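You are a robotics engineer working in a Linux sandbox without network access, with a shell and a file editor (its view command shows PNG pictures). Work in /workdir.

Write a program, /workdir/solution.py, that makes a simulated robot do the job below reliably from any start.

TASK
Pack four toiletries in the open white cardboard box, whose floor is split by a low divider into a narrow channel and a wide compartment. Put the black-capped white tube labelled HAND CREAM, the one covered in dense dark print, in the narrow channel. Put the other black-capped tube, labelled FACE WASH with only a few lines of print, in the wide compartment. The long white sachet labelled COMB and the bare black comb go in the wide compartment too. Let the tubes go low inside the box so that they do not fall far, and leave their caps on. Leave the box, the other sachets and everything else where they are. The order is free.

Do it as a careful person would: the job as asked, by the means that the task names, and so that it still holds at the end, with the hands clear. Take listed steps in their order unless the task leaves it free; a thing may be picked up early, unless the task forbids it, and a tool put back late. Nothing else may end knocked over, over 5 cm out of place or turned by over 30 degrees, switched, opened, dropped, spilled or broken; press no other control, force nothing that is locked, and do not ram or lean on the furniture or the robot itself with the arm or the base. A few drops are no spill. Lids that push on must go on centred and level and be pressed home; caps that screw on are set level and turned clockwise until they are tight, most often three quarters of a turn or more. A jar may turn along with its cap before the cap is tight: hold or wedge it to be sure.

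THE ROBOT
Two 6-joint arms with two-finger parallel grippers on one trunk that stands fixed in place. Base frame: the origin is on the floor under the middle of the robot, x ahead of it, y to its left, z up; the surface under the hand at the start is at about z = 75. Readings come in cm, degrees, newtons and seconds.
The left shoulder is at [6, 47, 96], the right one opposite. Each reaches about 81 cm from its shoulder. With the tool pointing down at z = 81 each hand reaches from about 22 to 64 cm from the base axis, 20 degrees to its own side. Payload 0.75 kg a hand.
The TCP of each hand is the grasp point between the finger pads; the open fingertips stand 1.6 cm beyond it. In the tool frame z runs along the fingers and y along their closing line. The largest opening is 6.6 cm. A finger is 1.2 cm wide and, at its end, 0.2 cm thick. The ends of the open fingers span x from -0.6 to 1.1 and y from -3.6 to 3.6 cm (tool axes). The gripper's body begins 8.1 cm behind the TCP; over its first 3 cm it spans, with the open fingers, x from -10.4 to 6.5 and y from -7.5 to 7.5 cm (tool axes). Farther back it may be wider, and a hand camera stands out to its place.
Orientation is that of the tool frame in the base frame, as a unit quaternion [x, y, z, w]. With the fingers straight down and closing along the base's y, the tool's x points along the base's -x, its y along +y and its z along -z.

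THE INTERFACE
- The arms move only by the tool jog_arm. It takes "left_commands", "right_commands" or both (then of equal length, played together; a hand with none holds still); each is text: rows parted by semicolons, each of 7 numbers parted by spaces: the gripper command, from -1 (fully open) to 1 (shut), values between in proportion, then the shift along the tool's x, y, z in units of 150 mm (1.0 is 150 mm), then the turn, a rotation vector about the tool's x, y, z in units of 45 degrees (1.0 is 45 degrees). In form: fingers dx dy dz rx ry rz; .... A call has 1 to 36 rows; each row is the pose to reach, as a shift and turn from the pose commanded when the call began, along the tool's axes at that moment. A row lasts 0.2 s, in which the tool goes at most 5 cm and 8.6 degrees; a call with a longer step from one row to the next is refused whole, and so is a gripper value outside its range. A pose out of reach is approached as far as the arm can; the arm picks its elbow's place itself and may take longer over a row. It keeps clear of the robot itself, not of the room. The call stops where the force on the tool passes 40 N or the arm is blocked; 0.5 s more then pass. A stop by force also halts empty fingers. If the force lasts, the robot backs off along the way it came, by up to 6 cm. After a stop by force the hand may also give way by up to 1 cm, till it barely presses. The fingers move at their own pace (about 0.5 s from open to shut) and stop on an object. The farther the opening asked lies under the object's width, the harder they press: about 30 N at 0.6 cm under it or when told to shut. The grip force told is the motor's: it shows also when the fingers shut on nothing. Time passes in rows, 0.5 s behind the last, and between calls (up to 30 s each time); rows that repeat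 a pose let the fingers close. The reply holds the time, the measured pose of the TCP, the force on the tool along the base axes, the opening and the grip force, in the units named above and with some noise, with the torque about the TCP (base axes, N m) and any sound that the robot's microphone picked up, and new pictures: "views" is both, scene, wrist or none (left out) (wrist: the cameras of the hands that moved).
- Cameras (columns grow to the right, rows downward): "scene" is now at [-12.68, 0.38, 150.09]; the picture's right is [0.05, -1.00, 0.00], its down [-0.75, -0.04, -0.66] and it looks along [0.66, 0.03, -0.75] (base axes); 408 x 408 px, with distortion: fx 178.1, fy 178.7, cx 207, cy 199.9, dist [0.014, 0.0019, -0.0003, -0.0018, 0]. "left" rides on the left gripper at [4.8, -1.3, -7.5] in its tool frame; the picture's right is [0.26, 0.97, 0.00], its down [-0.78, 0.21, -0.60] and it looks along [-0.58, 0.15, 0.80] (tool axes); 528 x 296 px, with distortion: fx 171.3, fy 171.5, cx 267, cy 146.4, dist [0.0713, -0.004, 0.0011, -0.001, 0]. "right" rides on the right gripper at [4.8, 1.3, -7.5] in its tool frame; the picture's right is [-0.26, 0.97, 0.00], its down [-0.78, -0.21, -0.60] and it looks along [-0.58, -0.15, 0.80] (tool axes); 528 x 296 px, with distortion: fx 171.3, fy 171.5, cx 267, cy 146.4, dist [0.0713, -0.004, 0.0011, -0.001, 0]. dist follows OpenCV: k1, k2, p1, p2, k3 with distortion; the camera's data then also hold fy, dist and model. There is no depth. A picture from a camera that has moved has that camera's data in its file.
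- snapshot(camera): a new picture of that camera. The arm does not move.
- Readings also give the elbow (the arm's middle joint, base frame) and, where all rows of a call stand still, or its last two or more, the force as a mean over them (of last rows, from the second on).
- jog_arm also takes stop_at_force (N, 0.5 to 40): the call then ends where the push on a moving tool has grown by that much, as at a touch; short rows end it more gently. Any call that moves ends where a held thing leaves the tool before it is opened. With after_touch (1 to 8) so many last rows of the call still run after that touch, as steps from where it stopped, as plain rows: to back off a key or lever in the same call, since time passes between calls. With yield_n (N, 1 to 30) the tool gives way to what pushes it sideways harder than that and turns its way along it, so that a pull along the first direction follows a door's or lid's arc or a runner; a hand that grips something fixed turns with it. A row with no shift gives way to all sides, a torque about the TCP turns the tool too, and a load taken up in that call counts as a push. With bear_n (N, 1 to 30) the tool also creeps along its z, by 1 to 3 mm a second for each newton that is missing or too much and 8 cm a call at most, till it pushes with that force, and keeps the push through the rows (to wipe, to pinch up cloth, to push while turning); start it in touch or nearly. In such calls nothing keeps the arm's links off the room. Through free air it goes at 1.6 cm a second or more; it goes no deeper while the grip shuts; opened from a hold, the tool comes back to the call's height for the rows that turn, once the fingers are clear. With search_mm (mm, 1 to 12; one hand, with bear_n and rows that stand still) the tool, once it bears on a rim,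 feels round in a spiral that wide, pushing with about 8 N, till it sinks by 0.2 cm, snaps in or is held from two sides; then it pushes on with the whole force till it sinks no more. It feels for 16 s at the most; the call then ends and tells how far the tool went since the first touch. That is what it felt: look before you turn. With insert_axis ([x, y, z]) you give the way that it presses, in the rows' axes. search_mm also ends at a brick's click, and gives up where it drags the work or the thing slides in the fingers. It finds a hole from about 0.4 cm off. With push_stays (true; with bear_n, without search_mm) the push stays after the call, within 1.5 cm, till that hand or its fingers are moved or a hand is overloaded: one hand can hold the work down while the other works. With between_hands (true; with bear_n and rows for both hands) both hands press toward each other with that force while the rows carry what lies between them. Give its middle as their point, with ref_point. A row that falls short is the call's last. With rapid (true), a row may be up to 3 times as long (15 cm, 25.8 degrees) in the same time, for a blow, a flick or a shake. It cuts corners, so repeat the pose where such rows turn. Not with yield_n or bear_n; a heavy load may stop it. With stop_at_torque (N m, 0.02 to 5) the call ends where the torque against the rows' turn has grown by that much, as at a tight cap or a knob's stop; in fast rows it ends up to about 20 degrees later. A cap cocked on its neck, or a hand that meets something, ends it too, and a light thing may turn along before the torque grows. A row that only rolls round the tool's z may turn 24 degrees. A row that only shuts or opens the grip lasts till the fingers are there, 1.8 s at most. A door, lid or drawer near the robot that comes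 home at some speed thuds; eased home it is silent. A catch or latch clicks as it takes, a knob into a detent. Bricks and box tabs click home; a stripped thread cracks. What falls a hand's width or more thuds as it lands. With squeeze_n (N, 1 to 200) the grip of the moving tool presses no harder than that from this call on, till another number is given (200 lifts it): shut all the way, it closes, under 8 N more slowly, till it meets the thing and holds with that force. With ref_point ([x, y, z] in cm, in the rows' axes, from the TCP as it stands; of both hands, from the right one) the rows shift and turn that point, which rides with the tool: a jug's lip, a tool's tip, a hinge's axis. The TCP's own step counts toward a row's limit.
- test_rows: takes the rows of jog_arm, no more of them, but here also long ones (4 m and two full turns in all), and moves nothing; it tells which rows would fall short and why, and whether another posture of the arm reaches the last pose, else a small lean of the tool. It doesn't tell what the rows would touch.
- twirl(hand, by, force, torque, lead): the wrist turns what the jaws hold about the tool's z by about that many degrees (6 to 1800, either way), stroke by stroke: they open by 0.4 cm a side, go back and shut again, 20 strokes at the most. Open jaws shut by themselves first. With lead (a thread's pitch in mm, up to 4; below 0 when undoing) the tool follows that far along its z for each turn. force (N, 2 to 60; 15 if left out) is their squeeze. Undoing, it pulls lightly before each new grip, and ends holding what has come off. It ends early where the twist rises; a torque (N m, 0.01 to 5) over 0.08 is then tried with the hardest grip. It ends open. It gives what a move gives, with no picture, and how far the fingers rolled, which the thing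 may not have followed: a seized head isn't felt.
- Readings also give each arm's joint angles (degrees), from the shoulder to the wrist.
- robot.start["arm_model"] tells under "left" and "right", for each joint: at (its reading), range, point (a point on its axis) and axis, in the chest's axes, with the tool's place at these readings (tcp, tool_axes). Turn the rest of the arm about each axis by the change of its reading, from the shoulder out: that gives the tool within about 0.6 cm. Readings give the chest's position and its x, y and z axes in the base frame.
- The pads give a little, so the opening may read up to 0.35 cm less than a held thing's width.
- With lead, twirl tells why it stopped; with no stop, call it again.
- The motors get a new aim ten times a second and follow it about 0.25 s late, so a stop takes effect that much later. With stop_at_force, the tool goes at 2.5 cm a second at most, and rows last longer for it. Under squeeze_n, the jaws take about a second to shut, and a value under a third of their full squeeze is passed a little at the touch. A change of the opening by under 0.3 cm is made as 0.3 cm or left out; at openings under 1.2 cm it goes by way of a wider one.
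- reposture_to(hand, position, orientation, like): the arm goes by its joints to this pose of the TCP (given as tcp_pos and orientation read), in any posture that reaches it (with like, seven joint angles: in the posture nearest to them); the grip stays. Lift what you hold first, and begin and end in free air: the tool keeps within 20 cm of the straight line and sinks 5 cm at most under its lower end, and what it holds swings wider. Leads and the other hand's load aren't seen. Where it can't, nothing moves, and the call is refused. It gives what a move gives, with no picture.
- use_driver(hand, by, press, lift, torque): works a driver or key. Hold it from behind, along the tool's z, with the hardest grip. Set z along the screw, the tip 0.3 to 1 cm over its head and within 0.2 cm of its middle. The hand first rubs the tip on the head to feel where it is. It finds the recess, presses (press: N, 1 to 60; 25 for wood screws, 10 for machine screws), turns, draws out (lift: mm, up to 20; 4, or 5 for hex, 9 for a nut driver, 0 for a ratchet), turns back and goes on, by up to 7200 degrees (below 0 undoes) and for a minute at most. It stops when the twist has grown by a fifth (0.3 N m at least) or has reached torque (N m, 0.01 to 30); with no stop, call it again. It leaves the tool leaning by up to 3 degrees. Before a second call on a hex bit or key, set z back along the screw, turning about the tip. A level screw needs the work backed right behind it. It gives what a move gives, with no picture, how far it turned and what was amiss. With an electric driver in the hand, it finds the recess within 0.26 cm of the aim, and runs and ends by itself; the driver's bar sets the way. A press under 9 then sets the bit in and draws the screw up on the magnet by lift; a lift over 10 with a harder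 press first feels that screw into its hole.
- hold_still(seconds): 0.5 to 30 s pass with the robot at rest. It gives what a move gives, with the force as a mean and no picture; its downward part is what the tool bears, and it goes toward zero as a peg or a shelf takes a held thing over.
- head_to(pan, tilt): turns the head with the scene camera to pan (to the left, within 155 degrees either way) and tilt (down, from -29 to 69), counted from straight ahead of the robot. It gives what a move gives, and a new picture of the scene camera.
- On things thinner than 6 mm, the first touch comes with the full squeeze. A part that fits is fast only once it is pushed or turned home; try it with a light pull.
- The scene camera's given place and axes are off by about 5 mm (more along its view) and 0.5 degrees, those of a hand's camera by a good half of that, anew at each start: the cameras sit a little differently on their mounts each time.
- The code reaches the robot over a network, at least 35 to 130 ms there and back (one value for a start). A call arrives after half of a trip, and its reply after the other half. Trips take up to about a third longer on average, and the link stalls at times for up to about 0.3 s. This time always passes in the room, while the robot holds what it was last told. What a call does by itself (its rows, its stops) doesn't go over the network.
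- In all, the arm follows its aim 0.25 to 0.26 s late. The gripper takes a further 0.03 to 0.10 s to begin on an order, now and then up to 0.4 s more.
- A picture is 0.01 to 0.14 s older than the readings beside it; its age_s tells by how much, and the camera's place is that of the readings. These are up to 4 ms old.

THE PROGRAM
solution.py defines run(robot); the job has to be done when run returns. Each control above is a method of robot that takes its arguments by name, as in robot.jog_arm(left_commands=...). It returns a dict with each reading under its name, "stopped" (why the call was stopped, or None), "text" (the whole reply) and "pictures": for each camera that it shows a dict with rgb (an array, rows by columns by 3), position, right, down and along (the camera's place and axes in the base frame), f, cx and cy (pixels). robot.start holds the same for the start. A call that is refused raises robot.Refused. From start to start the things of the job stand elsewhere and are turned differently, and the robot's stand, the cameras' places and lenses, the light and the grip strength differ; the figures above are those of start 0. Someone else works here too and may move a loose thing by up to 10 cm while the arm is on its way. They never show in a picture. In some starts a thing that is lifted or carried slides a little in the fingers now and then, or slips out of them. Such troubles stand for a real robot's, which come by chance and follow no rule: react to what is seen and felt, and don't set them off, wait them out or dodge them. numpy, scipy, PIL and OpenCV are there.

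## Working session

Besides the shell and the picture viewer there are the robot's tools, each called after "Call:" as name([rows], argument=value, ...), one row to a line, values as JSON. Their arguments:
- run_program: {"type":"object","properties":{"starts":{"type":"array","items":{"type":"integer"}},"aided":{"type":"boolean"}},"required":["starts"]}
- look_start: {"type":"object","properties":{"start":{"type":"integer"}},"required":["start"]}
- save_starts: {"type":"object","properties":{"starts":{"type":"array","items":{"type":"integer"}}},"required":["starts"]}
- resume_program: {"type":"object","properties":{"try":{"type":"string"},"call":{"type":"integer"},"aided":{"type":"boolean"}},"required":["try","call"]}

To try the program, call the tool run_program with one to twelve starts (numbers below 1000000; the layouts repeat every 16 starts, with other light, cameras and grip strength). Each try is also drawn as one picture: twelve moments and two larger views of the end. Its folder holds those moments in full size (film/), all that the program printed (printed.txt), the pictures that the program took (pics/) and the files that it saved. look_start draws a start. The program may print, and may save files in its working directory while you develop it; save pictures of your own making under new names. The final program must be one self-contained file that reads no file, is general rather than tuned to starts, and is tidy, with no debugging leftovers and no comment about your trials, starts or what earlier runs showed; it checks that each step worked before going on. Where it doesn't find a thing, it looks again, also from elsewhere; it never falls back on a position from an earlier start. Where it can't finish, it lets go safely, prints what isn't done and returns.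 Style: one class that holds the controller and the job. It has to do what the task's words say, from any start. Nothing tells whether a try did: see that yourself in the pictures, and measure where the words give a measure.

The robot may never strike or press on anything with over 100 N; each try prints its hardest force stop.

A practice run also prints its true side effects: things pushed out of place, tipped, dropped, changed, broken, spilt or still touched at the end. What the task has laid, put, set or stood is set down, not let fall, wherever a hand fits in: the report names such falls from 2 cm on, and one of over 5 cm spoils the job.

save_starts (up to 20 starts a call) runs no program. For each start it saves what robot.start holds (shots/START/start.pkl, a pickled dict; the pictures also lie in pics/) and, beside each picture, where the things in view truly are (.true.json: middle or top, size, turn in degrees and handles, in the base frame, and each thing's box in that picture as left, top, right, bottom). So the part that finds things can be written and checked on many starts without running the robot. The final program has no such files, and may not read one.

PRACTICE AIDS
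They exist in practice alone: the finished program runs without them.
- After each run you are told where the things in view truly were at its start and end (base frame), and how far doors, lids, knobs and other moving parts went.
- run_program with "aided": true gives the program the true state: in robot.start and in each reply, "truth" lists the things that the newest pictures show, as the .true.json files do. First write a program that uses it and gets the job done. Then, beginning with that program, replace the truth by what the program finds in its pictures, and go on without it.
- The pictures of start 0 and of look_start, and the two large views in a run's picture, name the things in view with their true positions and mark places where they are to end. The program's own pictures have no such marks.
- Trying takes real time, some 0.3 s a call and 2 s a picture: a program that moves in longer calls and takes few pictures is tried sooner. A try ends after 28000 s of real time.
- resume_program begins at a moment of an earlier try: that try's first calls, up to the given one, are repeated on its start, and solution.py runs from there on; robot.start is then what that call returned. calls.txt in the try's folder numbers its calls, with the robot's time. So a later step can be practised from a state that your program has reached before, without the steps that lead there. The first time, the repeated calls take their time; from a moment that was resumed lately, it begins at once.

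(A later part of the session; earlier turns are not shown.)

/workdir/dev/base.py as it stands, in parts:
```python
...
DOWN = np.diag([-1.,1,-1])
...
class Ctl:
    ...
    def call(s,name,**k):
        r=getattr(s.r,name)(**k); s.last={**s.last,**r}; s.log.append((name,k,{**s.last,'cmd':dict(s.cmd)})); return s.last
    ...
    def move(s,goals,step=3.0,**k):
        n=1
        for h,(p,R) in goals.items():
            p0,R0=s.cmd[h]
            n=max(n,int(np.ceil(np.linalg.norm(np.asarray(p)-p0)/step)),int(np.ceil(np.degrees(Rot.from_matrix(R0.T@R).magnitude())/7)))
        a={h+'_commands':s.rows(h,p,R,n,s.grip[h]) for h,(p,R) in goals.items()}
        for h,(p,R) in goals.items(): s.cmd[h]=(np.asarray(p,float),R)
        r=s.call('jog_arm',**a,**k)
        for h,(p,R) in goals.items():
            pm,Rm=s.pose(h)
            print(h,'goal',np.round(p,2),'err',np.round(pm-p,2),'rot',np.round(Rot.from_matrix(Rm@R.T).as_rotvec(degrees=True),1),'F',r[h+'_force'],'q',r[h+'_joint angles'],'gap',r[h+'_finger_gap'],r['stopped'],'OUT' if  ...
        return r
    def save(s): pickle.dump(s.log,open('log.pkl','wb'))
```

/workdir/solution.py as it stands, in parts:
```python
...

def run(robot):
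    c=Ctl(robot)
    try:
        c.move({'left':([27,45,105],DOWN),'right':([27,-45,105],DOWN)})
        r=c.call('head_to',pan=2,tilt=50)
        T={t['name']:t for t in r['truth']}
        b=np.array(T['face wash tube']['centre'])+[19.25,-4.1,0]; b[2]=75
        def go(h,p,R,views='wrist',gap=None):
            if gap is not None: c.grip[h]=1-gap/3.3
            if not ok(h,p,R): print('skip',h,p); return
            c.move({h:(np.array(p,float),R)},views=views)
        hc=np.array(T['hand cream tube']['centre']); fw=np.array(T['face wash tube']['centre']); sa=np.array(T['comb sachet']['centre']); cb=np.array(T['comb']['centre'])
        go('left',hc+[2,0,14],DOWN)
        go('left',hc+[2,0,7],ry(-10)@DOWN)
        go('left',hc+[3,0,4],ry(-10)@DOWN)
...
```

```bash
cd /workdir && cat dev/t1.py dev/t2.py dev/vis.py dev/mont.py dev/o1.py; cat shots/0/pics/000_scene.true.json | head -60; ls shots/0/pics
```

```text
import sys,glob,time; sys.path.insert(0,'dev'); sys.path.insert(0,'src')
from vis import *
import a_geom as G
np.set_printoptions(precision=2,suppress=True,linewidth=200)
def tool(r,h): return G.pose(*pose(r,h))
def draw(p,T,E,s=0.92,bl=None):
    im=up(p['rgb'],s)
    if bl is not None: im[cv2.resize(bl,im.shape[1::-1])>0.5]//=np.array([1,1,2],np.uint8)
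    uv,ok=G.project(p,G.apply(T,E[:,:3]))
    if bl is not None: ok&=G.sample(bl,uv)[:,0]<.5
    for q in uv[ok]: cv2.circle(im,tuple(np.rint(((q+.5)*s-.5)*16).astype(int)),12,(0,0,255),-1,cv2.LINE_AA,4)
    return im
if __name__=='__main__':
  out={}
  for s in map(int,sys.argv[1:]):
    log=pickle.load(open(f'runs/005_start{s}/log.pkl','rb'))
    fw=[t for t in log[2][-1]['truth'] if t['name']=='face wash tube'][0]['centre']
    Tb=G.flat_pose(fw[0]+19.25,fw[1]-4.1,-3)
    ims=[]
    for h in ('left','right'):
        D=[e[-1] for e in log[1:] if h in e[-1].get('pictures',{})]
        ms=[]
        for r in D:
            if r[h+'_finger_gap']<6: continue
            p=r['pictures'][h]; M=G.inv(tool(r,h))@G.camera_pose(p); E=G.finger_edges(r[h+'_finger_gap'])
            x,I,sup=G.register(p,lambda eye:E,lambda x:G.inv(G.pose(x)@M),[.25]*3,search=16); ms.append(x)
        off=np.median(ms,0); print(s,h,off)
        for r in D:
            p=r['pictures'][h]; T=tool(r,h); M=G.pose(off)@G.inv(T)@G.camera_pose(p)
            bl=G.finger_mask(p,M,r[h+'_finger_gap'])
            tc=lambda x:G.inv(G.nudged(T,x)@M)@Tb
            t0=time.time()
            x,I,sup=G.register(p,G.box_model,tc,[.8,.8,.8,3.5,3.5,3.5],bl)
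            sd=np.sqrt(np.diag(np.linalg.inv(I)))
            print(x,'tool',T[:3,:3].T@x[3:],'sd',sd[:3].max().round(2),sd[3:].max().round(2),'sup %.2f'%sup,np.array(r[h+'_joint angles']).round(),'%.1fs'%(time.time()-t0))
            ims.append(draw(p,tc(x),G.box_model(G.inv(tc(x))[:3,3]),bl=bl))
            out.setdefault((s,h),[]).append((x,I,sup,T,r[h+'_joint angles']))
    while len(ims)%4: ims.append(ims[0]*0)
    cv2.imwrite(f'pics/t{s}.png',np.vstack([np.hstack(ims[i:i+4]) for i in range(0,len(ims),4)]))
  pickle.dump(out,open('dev/t1.pkl','wb'))
import sys,pickle; sys.path.insert(0,'dev'); sys.path.insert(0,'src')
import numpy as np, a_geom as G
from scipy.optimize import least_squares
np.set_printoptions(precision=2,suppress=True,linewidth=200)
D=pickle.load(open('dev/t1.pkl','rb'))
def fk(h,q):
    s=G.SIDE[h]; t=G.turn
    R1=t('z',-s*q[0]); R2=R1@t('y',q[1]); R3=R2@t('y',q[2]-90)
    p=np.array([6,47*s,96])+R2@[5.955,0,30]+R3@[30,0,0]
    R=R3@t('XYX',[-s*q[3],q[4],-s*q[5]])@np.array([[0,0,1],[0,1,0],[-1,0,0.]])
    return G.pose(p+19.98*R[:,2],R)
for (s,h),L in D.items():
  for mode in ('joint','joint+toolshift','joint+tool6'):
    def pred(v,q):
        q=np.array(q)[[0,1,3,4,5,6]]
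        return G.difference(fk(h,q+v[:6])@G.nudged(np.eye(4),v[6:12]),fk(h,q))
    sig=np.r_[[3]*6,[1.5 if mode!='joint' else 1e-3]*3,[3 if mode=='joint+tool6' else 1e-3]*3]
    def res(v):
        out=[]
        for x,I,sup,T,q in L:
            I0=I-np.diag(np.array([.8]*3+[3.5]*3)**-2.)
            w,V=np.linalg.eigh(I0); w=np.maximum(w,0)
            x0=x; e=pred(v,q)
            # undo the prior
            b=V.T@(I@x-I0@e)
            out.append(np.where(w>0.02,b/np.sqrt(np.maximum(w,1e-9)),0))
        return np.r_[np.concatenate(out),v/sig]
    r=least_squares(res,np.zeros(12),loss='cauchy',f_scale=2)
    print(s,h,mode,r.x,'cost',round(r.cost,1))
    if mode=='joint+toolshift' and s in (0,4):
        for x,I,sup,T,q in L:
            sd=np.sqrt(np.diag(np.linalg.inv(I)))
            if sd[3:].max()<0.8: print('     ',x,x-pred(r.x,q),round(sup,2))
import numpy as np, cv2, pickle, json
from scipy.spatial.transform import Rotation as Rot
def camR(p): return np.array([p['right'],p['down'],p['along']],float).T
def project(p,X,R=None,t=None):
    R=camR(p) if R is None else R; t=np.asarray(p['position']) if t is None else t
    c=(np.asarray(X,float)-t)@R
    x,y=c[...,0]/c[...,2],c[...,1]/c[...,2]
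    k1,k2,p1,p2,k3=p['dist']; r2=x*x+y*y; k=1+k1*r2+k2*r2*r2+k3*r2**3
    return np.stack([p['cx']+p['f']*(x*k+2*p1*x*y+p2*(r2+2*x*x)),p['cy']+p['fy']*(y*k+p1*(r2+2*y*y)+2*p2*x*y)],-1)
def rays(p,uv,R=None):
    R=camR(p) if R is None else R
    K=np.array([[p['f'],0,p['cx']],[0,p['fy'],p['cy']],[0,0,1]])
    n=cv2.undistortPointsIter(np.asarray(uv,float).reshape(-1,1,2),K,np.asarray(p['dist'],float),None,None,(3,50,1e-9)).reshape(-1,2)
    return np.c_[n,np.ones(len(n))]@R.T
def up(rgb,s,g=0.7):
    return cv2.resize((255*(rgb[:,:,::-1]/255.)**g).astype(np.uint8),None,fx=s,fy=s,interpolation=cv2.INTER_CUBIC)
def line(im,p,a,b,s,col=(0,255,0),R=None,t=None):
    X=np.linspace(a,b,20)
    RR=camR(p) if R is None else R; tt=np.asarray(p['position']) if t is None else t
    c=(X-tt)@RR
    X=X[(c[:,2]>0.3)&(np.hypot(c[:,0],c[:,1])<2.2*c[:,2])]
    if len(X)<2: return
    uv=(project(p,X,R,t)+0.5)*s-0.5
    cv2.polylines(im,[np.round(uv*16).astype(np.int32)],False,col,1,cv2.LINE_AA,4)
def boxedges(lo,hi):
    import itertools
    V=np.array(list(itertools.product(*zip(lo,hi))),float)
    return [(V[i],V[j]) for i in range(8) for j in range(i) if bin(i^j).count('1')==1]
def pose(r,h): return np.array(r[h+'_tcp_pos'],float),Rot.from_quat(r[h+'_orientation']).as_matrix()
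import sys,cv2,numpy as np
# usage: mont.py out scale cols files...
out,sc,cols=sys.argv[1],float(sys.argv[2]),int(sys.argv[3])
ims=[]
for f in sys.argv[4:]:
    crop=None
    if '@' in f:
        f,c=f.split('@'); crop=[int(v) for v in c.split(',')]
    im=cv2.imread(f)
    if crop: im=im[crop[1]:crop[3],crop[0]:crop[2]]
    im=(255*(im/255.)**0.75).astype(np.uint8)
    im=cv2.resize(im,None,fx=sc,fy=sc,interpolation=cv2.INTER_CUBIC)
    cv2.putText(im,'/'.join(f.split('/')[-3::2]),(4,14),0,0.5,(0,255,255),1)
    ims.append(im)
H=max(i.shape[0] for i in ims);W=max(i.shape[1] for i in ims)
ims=[cv2.copyMakeBorder(i,0,H-i.shape[0],0,W-i.shape[1],0) for i in ims]
while len(ims)%cols: ims.append(np.zeros_like(ims[0]))
cv2.imwrite(out,np.vstack([np.hstack(ims[i:i+cols]) for i in range(0,len(ims),cols)]))
import sys,pickle; sys.path.insert(0,'dev'); sys.path.insert(0,'src')
import numpy as np, a_geom as G, cv2
from t1 import tool
def fk(h,q):
    s=G.SIDE[h]; t=G.turn
    R1=t('z',-s*q[0]); R2=R1@t('y',q[1]); R3=R2@t('y',q[2]-90)
    p=np.array([6,47*s,96])+R2@[5.955,0,30]+R3@[30,0,0]
    R=R3@t('XYX',[-s*q[3],q[4],-s*q[5]])@np.array([[0,0,1],[0,1,0],[-1,0,0.]])
    return G.pose(p+19.98*R[:,2],R)
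dq={(4,'left'):[-0.71,-1.08,1.42,2.42,-2.12,0.85],(4,'right'):[.35,.68,-.77,-1.91,1.56,.95],(7,'left'):[-0.98,-0.75,0.75,3.24,-0.99,-3.15],(7,'right'):[1.23,.76,-.9,-4.06,.23,.07],
(9,'left'):[-1.01,-0.23,0.18,2.06,0.75,1.6],(9,'right'):[-.51,.17,-.57,1.68,1.07,.91]}
off={(4,'left'):[-.07,.13,0],(4,'right'):[-.1,-.05,.16],(7,'left'):[.23,.05,0],(7,'right'):[-.15,.35,-.17],(9,'left'):[0,0,-.1],(9,'right'):[-.2,-.35,.5]}
ims=[]
S=40
for s,h,i,name,z in [(9,'left',1,'hand cream tube',76.2),(9,'left',2,'hand cream tube',76.1),(9,'left',4,'face wash tube',76),(7,'left',4,'face wash tube',76),(9,'left',1,'comb sachet',75.5),(4,'right',0,'comb sachet',75.5),(4,'right',0,'comb',75.3),(4,'right',3,'comb',75.3),(9,'left',8,'comb sachet',75.5),(9,'right',4,'comb',75.3)]:
    log=pickle.load(open(f'runs/005_start{s}/log.pkl','rb'))
    T={t['name']:t for t in log[2][-1]['truth']}[name]
    r=[e[-1] for e in log if h in e[-1].get('pictures',{})][i]
    p=r['pictures'][h]; q=np.array(r[h+'_joint angles'])[[0,1,3,4,5,6]]
    Tt=tool(r,h); M=G.pose(off[s,h])@G.inv(Tt)@G.camera_pose(p)
    C=G.nudged(Tt,G.difference(fk(h,q+dq[s,h]),fk(h,q)))@M
    O=G.flat_pose(*T['centre'][:2],T['yaw']+90,z)
    xx,yy=np.meshgrid(np.arange(-11,11,1/S),np.arange(4.5,-4.5,-1/S))
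    uv,ok=G.project(p,G.apply(G.inv(C)@O,np.stack([xx,yy,0*xx],-1).reshape(-1,3)))
    uv=uv.reshape(xx.shape+(2,)).astype(np.float32)
    im=cv2.remap((255*(p['rgb'][:,:,::-1]/255.)**.7).astype(np.uint8),uv[...,0],uv[...,1],cv2.INTER_CUBIC)
    for x in range(-10,11,1):
        for y in range(-4,5,1): cv2.circle(im,(int((x+11)*S),int((4.5-y)*S)),3 if x%5==0 and y==0 else 1,(0,0,255),-1)
    ims.append(im)
cv2.imwrite('pics/m.png',np.vstack([np.hstack(ims[i:i+2]) for i in range(0,len(ims),2)]))
{"time_s": 0.0, "things": [{"name": "hand cream tube", "centre": [27.0, 20.0, 75.9], "size": [3.9, 2.3, 10.1], "yaw": -90.0, "tilt": 86, "foot_top_z": [74.4, 77.4], "box": [165, 230, 176, 247]}, {"name": "narrow box compartment", "top": [56.7, 14.9, 75.3], "size": [3.5, 22.2], "yaw": -93.0}, {"name": "face wash tube", "centre": [37.0, 9.1, 75.9], "size": [3.9, 2.3, 10.1], "yaw": -92.0, "tilt": 86, "foot_top_z": [74.4, 77.4], "box": [190, 214, 198, 231]}, {"name": "wide box compartment", "top": [56.1, 1.8, 75.3], "size": [14.4, 22.2], "yaw": -93.0}, {"name": "comb sachet", "centre": [32.0, -2.0, 75.5], "size": [5.6, 16.0, 1.0], "yaw": 0.0, "tilt": 0, "foot_top_z": [75.0, 75.9], "box": [201, 226, 234, 238]}, {"name": "comb", "centre": [36.9, -24.6, 75.2], "size": [2.6, 18.2, 0.4], "yaw": -7.0, "tilt": 0, "foot_top_z": [75.0, 75.4], "box": [244, 221, 282, 230]}, {"name": "tube cap", "centre": [21.8, 20.0, 76.3], "size": [2.4, 2.4, 1.8], "yaw": -90.0, "tilt": 86, "foot_top_z": [75.0, 77.5], "box": [165, 246, 171, 250]}, {"name": "tube cap", "centre": [42.2, 8.9, 76.3], "size": [2.4, 2.4, 1.8], "yaw": -92.0, "tilt": 86, "foot_top_z": [75.0, 77.5]}, {"name": "white box", "centre": [56.2, 5.0, 82.5], "size": [31.4, 23.4, 15.0], "yaw": -93.0, "tilt": 0, "foot_top_z": [75.0, 90.0], "box":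 [169, 160, 237, 213]}]}000_left.json
000_left.png
000_left.true.json
000_right.json
000_right.png
000_right.true.json
000_scene.json
000_scene.png
000_scene.true.json
```

View /workdir/runs/005_start0/film.png

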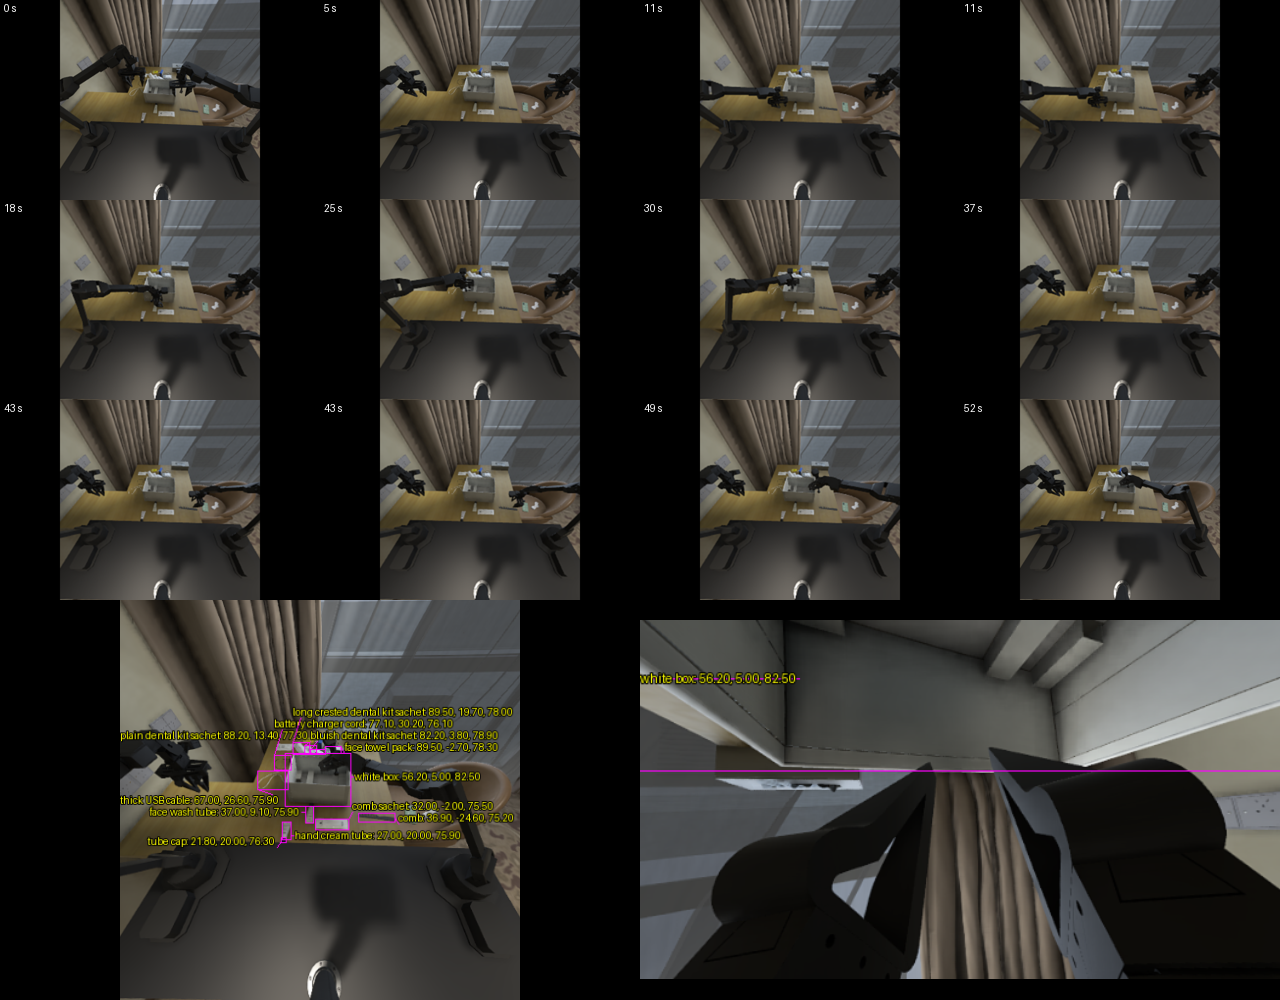

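```bash
cd /workdir && ls runs/005_start0/pics | head -70 | tr '\n' ' '; python3 dev/mont.py pics/m.png 3.6 2 runs/005_start0/pics/001_scene.png@130,140,310,265 runs/005_start4/pics/001_scene.png@130,140,310,265 runs/005_start7/pics/001_scene.png@130,140,310,265 runs/005_start9/pics/001_scene.png@130,140,310,265; cat runs/005_start0/calls.txt | head
```

```text
000_left.json 000_left.png 000_right.json 000_right.png 000_scene.json 000_scene.png 002_scene.json 002_scene.png 003_left.json 003_left.png 004_left.json 004_left.png 005_left.json 005_left.png 008_left.json 008_left.png 009_left.json 009_left.png 011_left.json 011_left.png 013_left.json 013_left.png 014_left.json 014_left.png 016_left.json 016_left.png 018_left.json 018_left.png 019_left.json 019_left.png 020_left.json 020_left.png 021_left.json 021_left.png 022_left.json 022_left.png 024_left.json 024_left.png 025_left.json 025_left.png 026_left.json 026_left.png 029_right.json 029_right.png 030_right.json 030_right.png 031_right.json 031_right.png 033_right.json 033_right.png 035_right.json 035_right.png 037_right.json 037_right.png 038_right.json 038_right.png 1 3.5 s jog_arm
2 4.5 s head_to
3 7.0 s jog_arm
4 8.2 s jog_arm
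5 9.2 s jog_arm
6 10.5 s jog_arm
7 11.9 s jog_arm
8 13.2 s jog_arm
9 14.6 s jog_arm
10 17.9 s jog_arm[ WARN:0@0.011] global loadsave.cpp:275 findDecoder imread_('runs/005_start0/pics/001_scene.png'): can't open/read file: check file path/integrity
Traceback (most recent call last):
  File "/workdir/dev/mont.py", line 10, in <module>
    if crop: im=im[crop[1]:crop[3],crop[0]:crop[2]]
                ~~^^^^^^^^^^^^^^^^^^^^^^^^^^^^^^^^^
TypeError: 'NoneType' object is not subscriptable
```

View /workdir/pics/m.png

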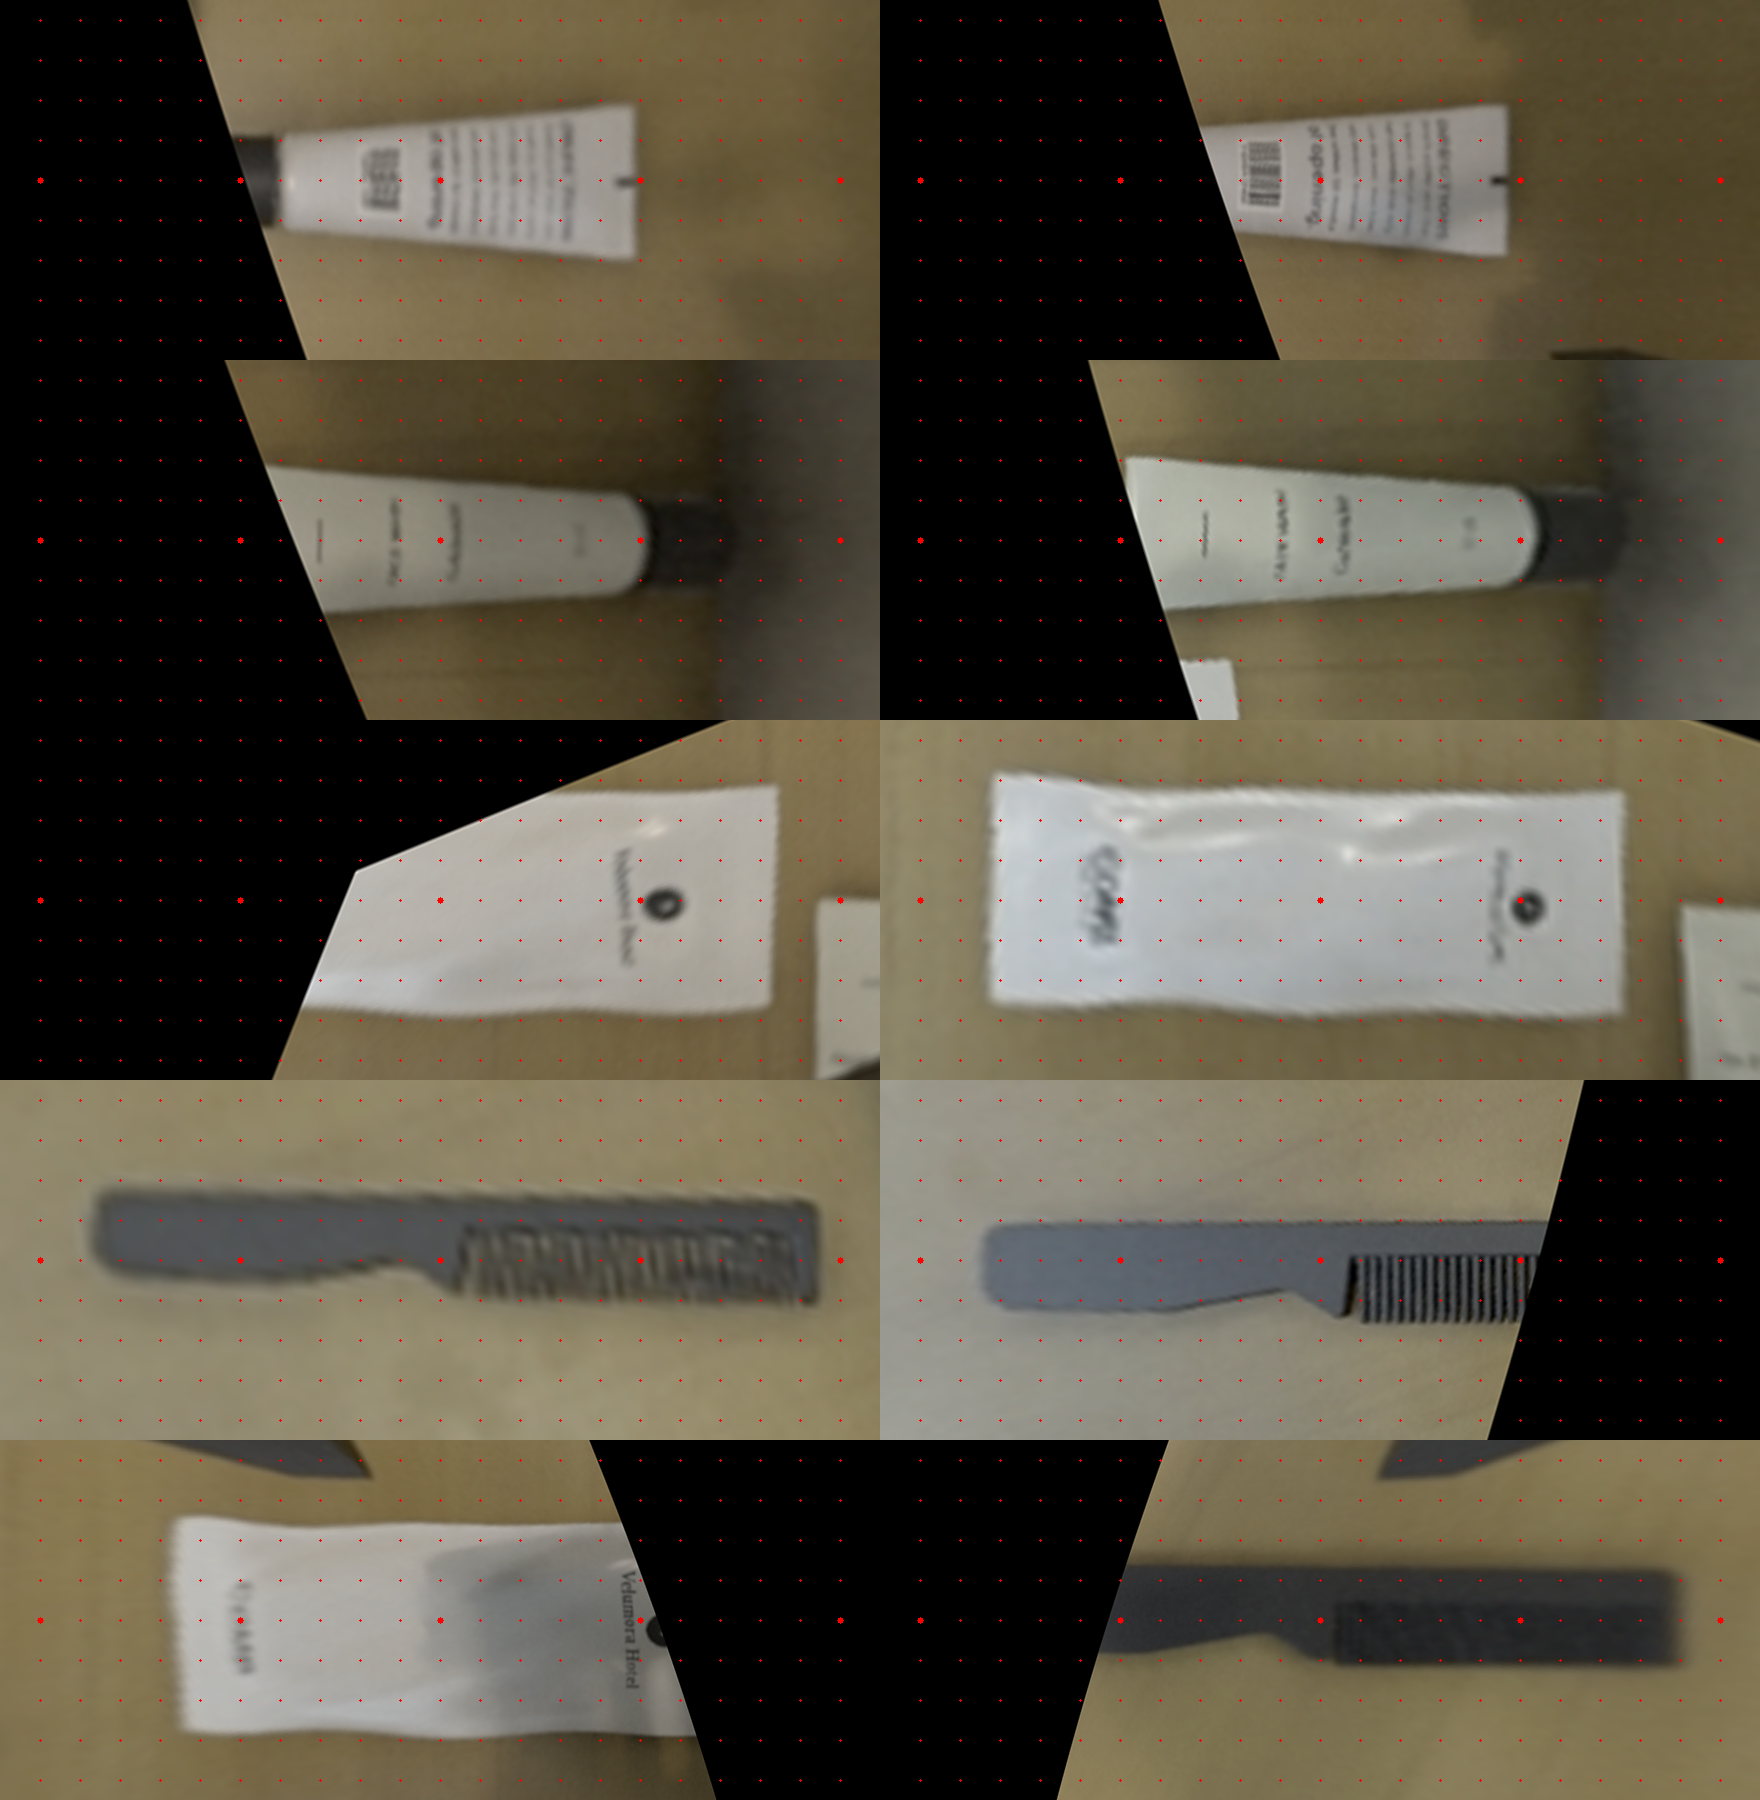

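View /workdir/pics/t9.png

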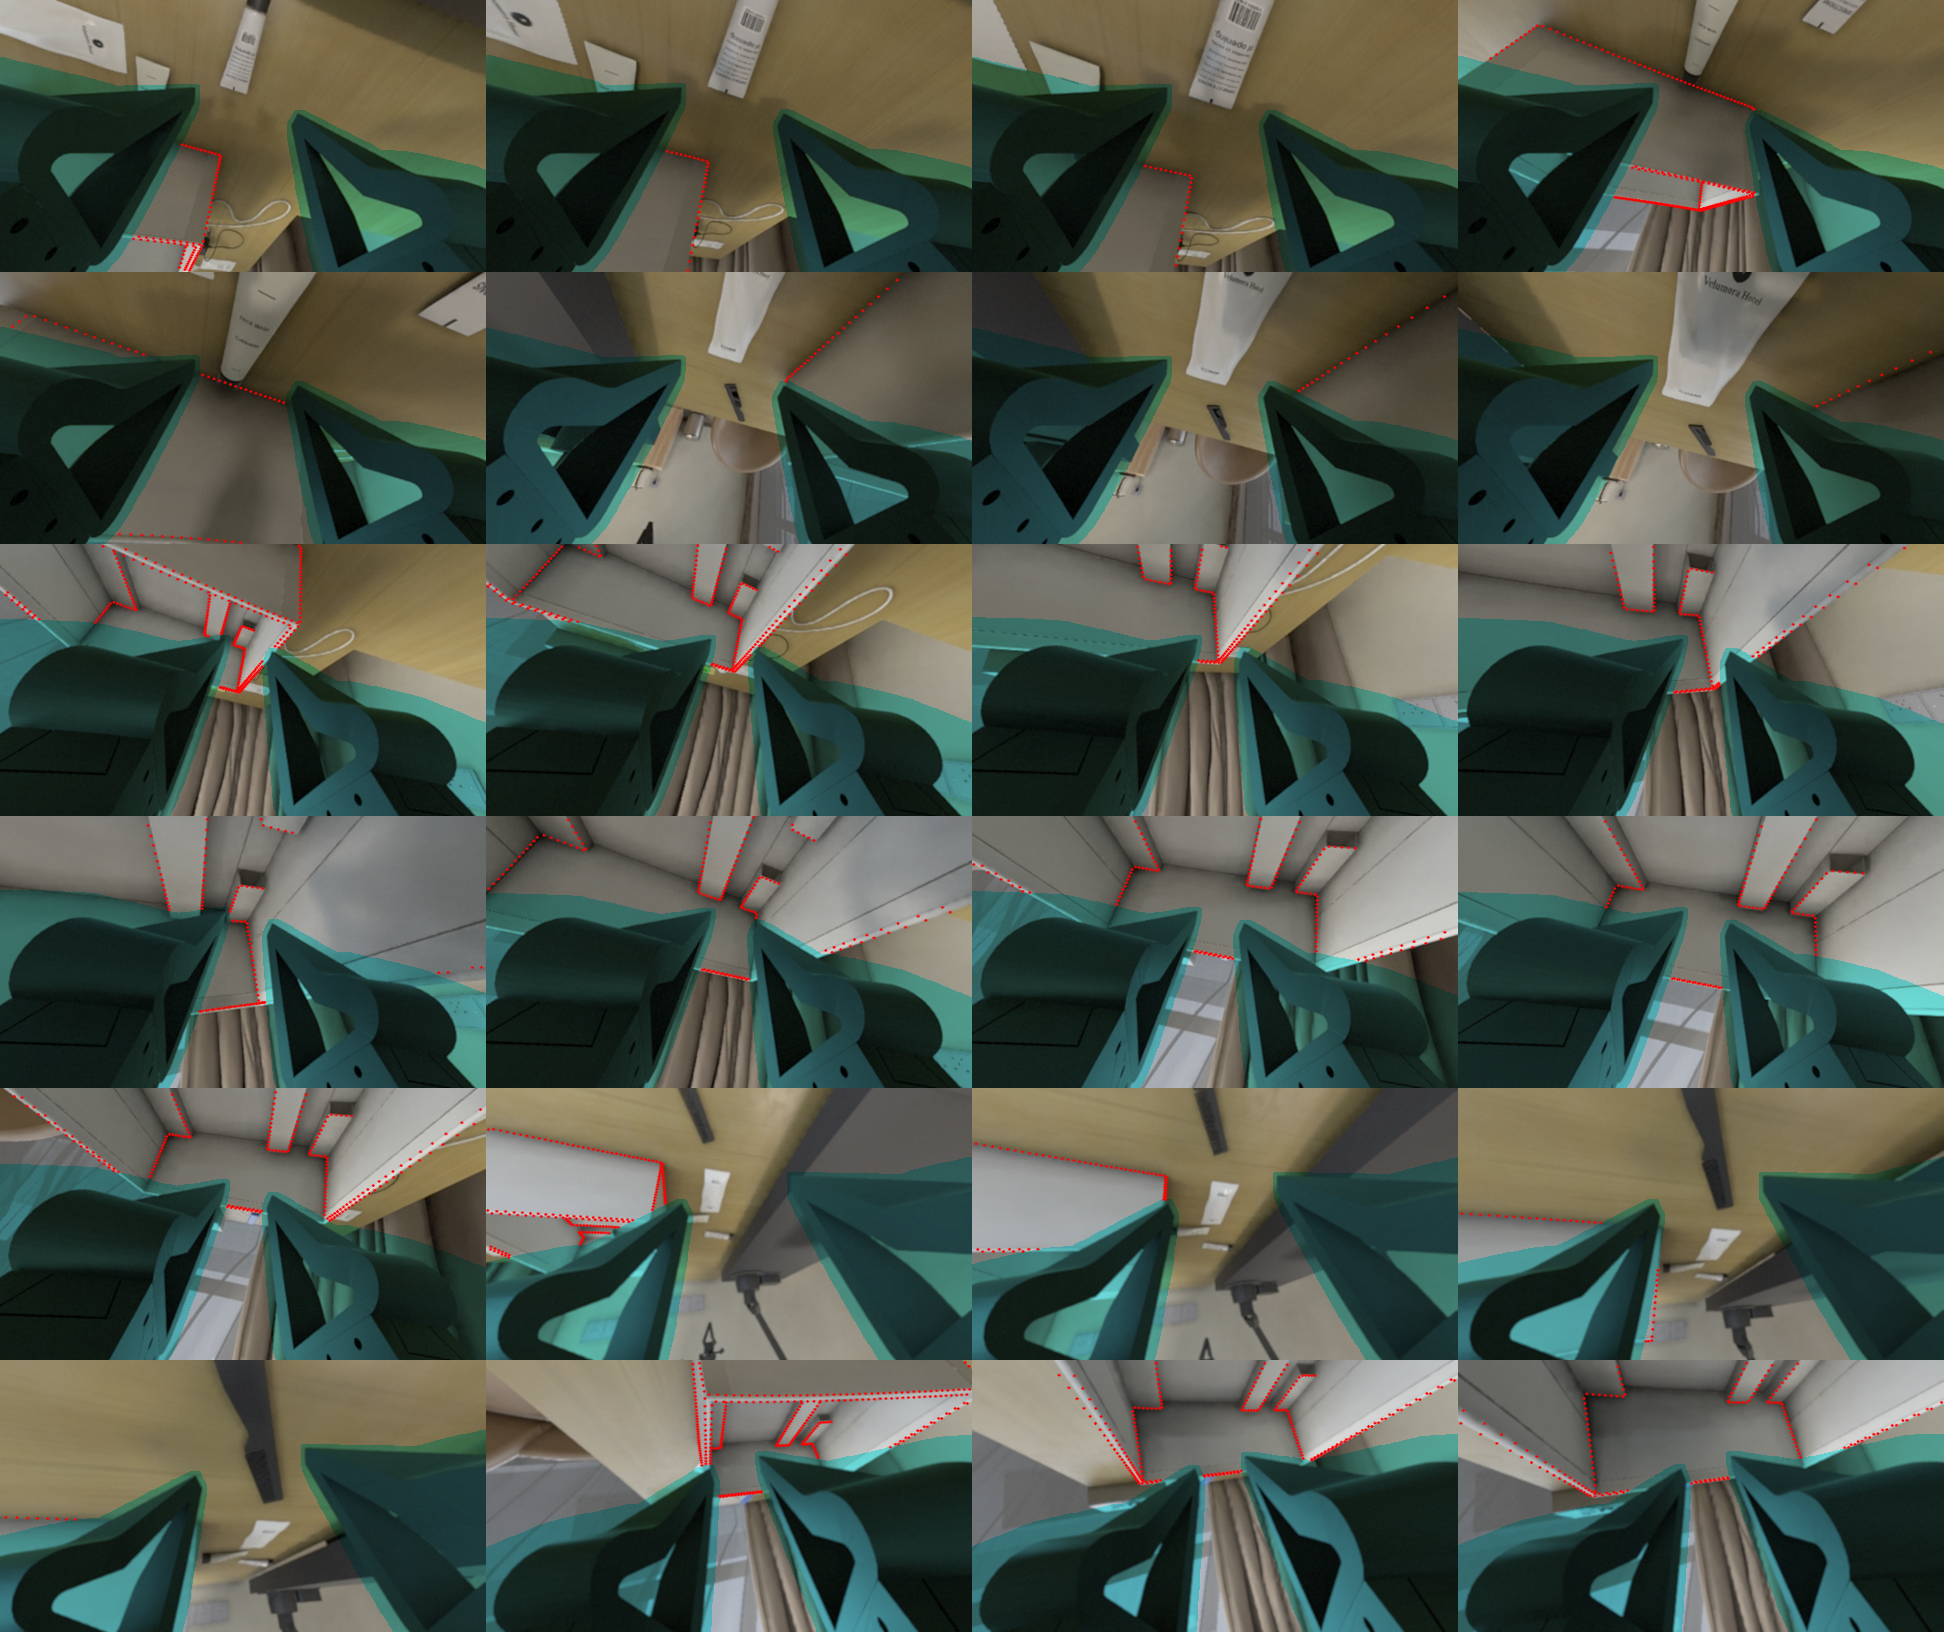

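```bash
cd /workdir && python3 dev/mont.py pics/m.png 3.6 2 runs/005_start0/pics/002_scene.png@130,140,310,265 runs/005_start4/pics/002_scene.png@130,140,310,265 runs/005_start7/pics/002_scene.png@130,140,310,265 runs/005_start9/pics/002_scene.png@130,140,310,265; python3 - <<'E'
import json
for s in range(16):
    T={t['name']:t for t in json.load(open(f'/workdir/shots/{s}/pics/000_scene.true.json'))['things']}
    print(s,[(k[:9],T[k]['centre'][:2],T[k]['yaw']) for k in ('white box','hand cream tube','face wash tube','comb sachet','comb') if k in T])
E
```

```text
0 [('white box', [56.2, 5.0], -93.0), ('hand crea', [27.0, 20.0], -90.0), ('face wash', [37.0, 9.1], -92.0), ('comb sach', [32.0, -2.0], 0.0), ('comb', [36.9, -24.6], -7.0)]
1 [('white box', [56.2, 10.0], -93.0), ('hand crea', [27.0, 25.0], -90.0), ('face wash', [37.0, 14.1], -92.0), ('comb sach', [32.0, 3.0], 0.0), ('comb', [33.1, -12.7], 73.0)]
2 [('white box', [61.3, 10.0], -93.0), ('hand crea', [32.0, 25.0], -90.0), ('face wash', [42.0, 14.1], -92.0), ('comb sach', [37.0, 3.0], 0.0), ('comb', [49.1, -19.7], 71.0)]
3 [('hand crea', [32.0, 15.0], -90.0), ('face wash', [42.0, 4.1], -92.0), ('comb sach', [37.0, -7.0], 0.0), ('comb', [44.4, -28.0], -113.0)]
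4 [('white box', [56.3, 10.0], -93.0), ('hand crea', [27.0, 25.0], -90.0), ('face wash', [37.0, 14.1], -92.0), ('comb sach', [32.0, 3.0], 0.0), ('comb', [31.6, -20.7], 69.0)]
5 [('hand crea', [32.0, 20.0], -90.0), ('face wash', [42.0, 9.1], -92.0), ('comb sach', [37.0, -2.0], 0.0), ('comb', [38.7, -24.7], -54.0)]
6 [('white box', [56.2, -5.0], -93.0), ('hand crea', [27.0, 10.0], -90.0), ('face wash', [37.0, -0.9], -92.0), ('comb sach', [32.0, -12.0], 0.0), ('comb', [41.4, -27.5], 108.0)]
7 [('white box', [56.2, 5.0], -93.0), ('hand crea', [27.0, 20.0], -90.0), ('face wash', [37.0, 9.1], -92.0), ('comb sach', [32.0, -2.0], 0.0), ('comb', [37.0, -18.7], 59.0)]
8 [('white box', [56.2, 10.0], -93.0), ('hand crea', [27.0, 25.0], -90.0), ('face wash', [37.0, 14.1], -92.0), ('comb sach', [32.0, 3.0], 0.0), ('comb', [43.9, -14.4], -109.0)]
9 [('white box', [56.2, 0.0], -93.0), ('hand crea', [27.0, 15.0], -90.0), ('face wash', [37.0, 4.1], -92.0), ('comb sach', [32.0, -7.0], 0.0), ('comb', [39.1, -29.4], 29.0)]
10 [('white box', [56.2, 0.0], -93.0), ('hand crea', [27.0, 15.0], -90.0), ('face wash', [37.0, 4.1], -92.0), ('comb sach', [32.0, -7.0], 0.0), ('comb', [31.1, -26.8], -40.0)]
11 [('white box', [56.2, 10.0], -93.0), ('hand crea', [27.0, 25.0], -90.0), ('face wash', [37.0, 14.1], -92.0), ('comb sach', [32.0, 3.0], 0.0), ('comb', [38.7, -4.0], 8.0)]
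12 [('hand crea', [37.0, 30.0], -90.0), ('face wash', [47.0, 19.1], -92.0), ('comb sach', [42.0, 8.0], 0.0), ('comb', [45.3, -14.4], 170.0)]
13 [('white box', [56.2, 10.0], -93.0), ('hand crea', [27.0, 25.0], -90.0), ('face wash', [37.0, 14.1], -92.0), ('comb sach', [32.0, 3.0], 0.0), ('comb', [42.1, -20.3], 121.0)]
14 [('white box', [61.3, 15.0], -93.0), ('hand crea', [32.0, 30.0], -90.0), ('face wash', [42.0, 19.1], -92.0), ('comb sach', [37.0, 8.0], 0.0), ('comb', [47.2, -14.2], -12.0)]
15 [('white box', [56.2, 10.0], -93.0), ('hand crea', [27.0, 25.0], -90.0), ('face wash', [37.0, 14.1], -92.0), ('comb sach', [32.0, 3.0], 0.0), ('comb', [32.0, -18.1], 133.0)]
```

View /workdir/pics/m.png

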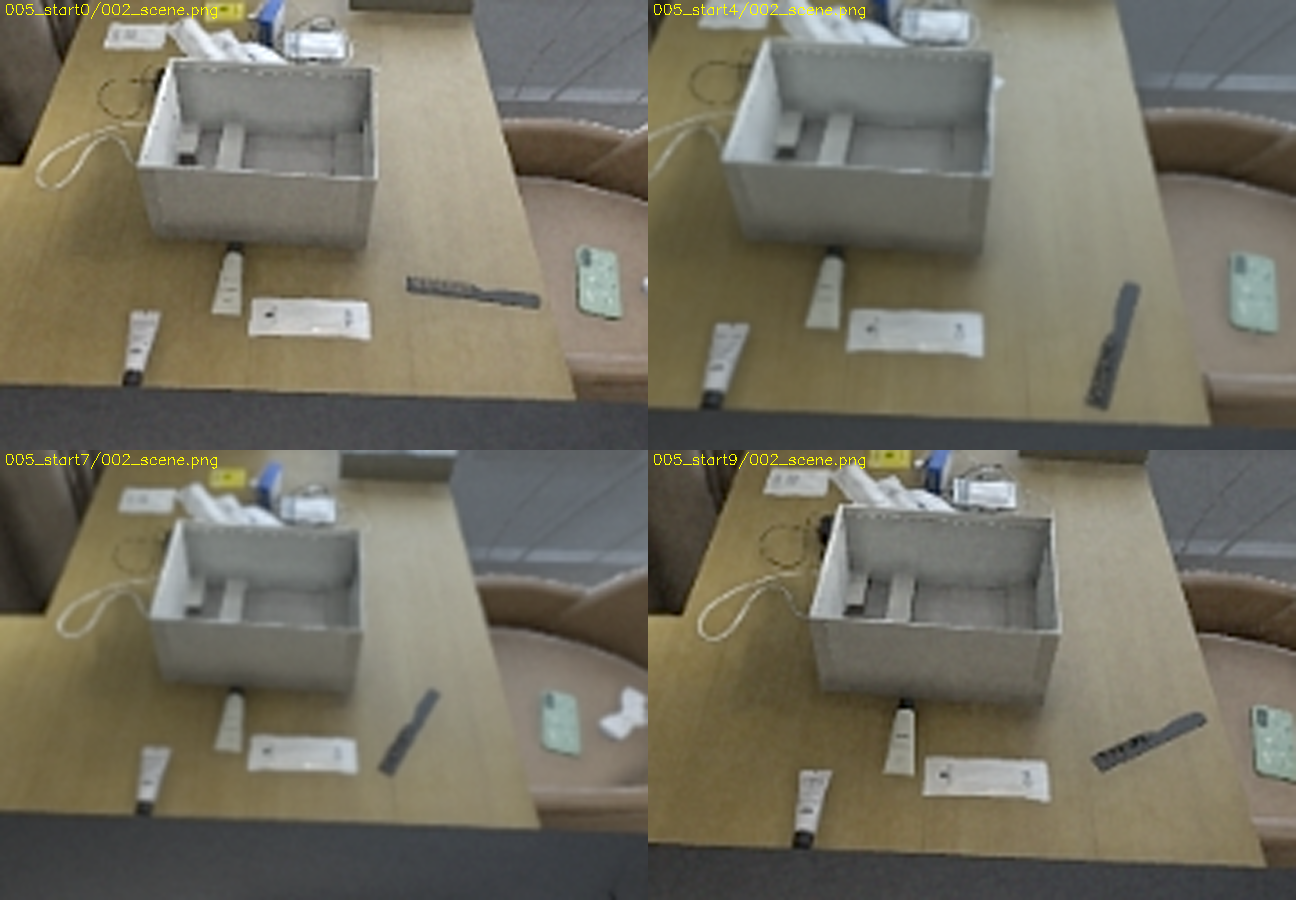

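```bash
cd /workdir && python3 - <<'E'
s=open('dev/base.py').read()
s=s.replace("print(h,'goal'","0 and print(h,'goal'")
s+='''
def run(robot):
    c=Ctl(robot)
    c.move({'left':([27,45,105],DOWN),'right':([27,-45,105],DOWN)})
    c.call('head_to',pan=2,tilt=50)
    c.save()
'''
open('solution.py','w').write(s)
E
```

```text
(no output)
```

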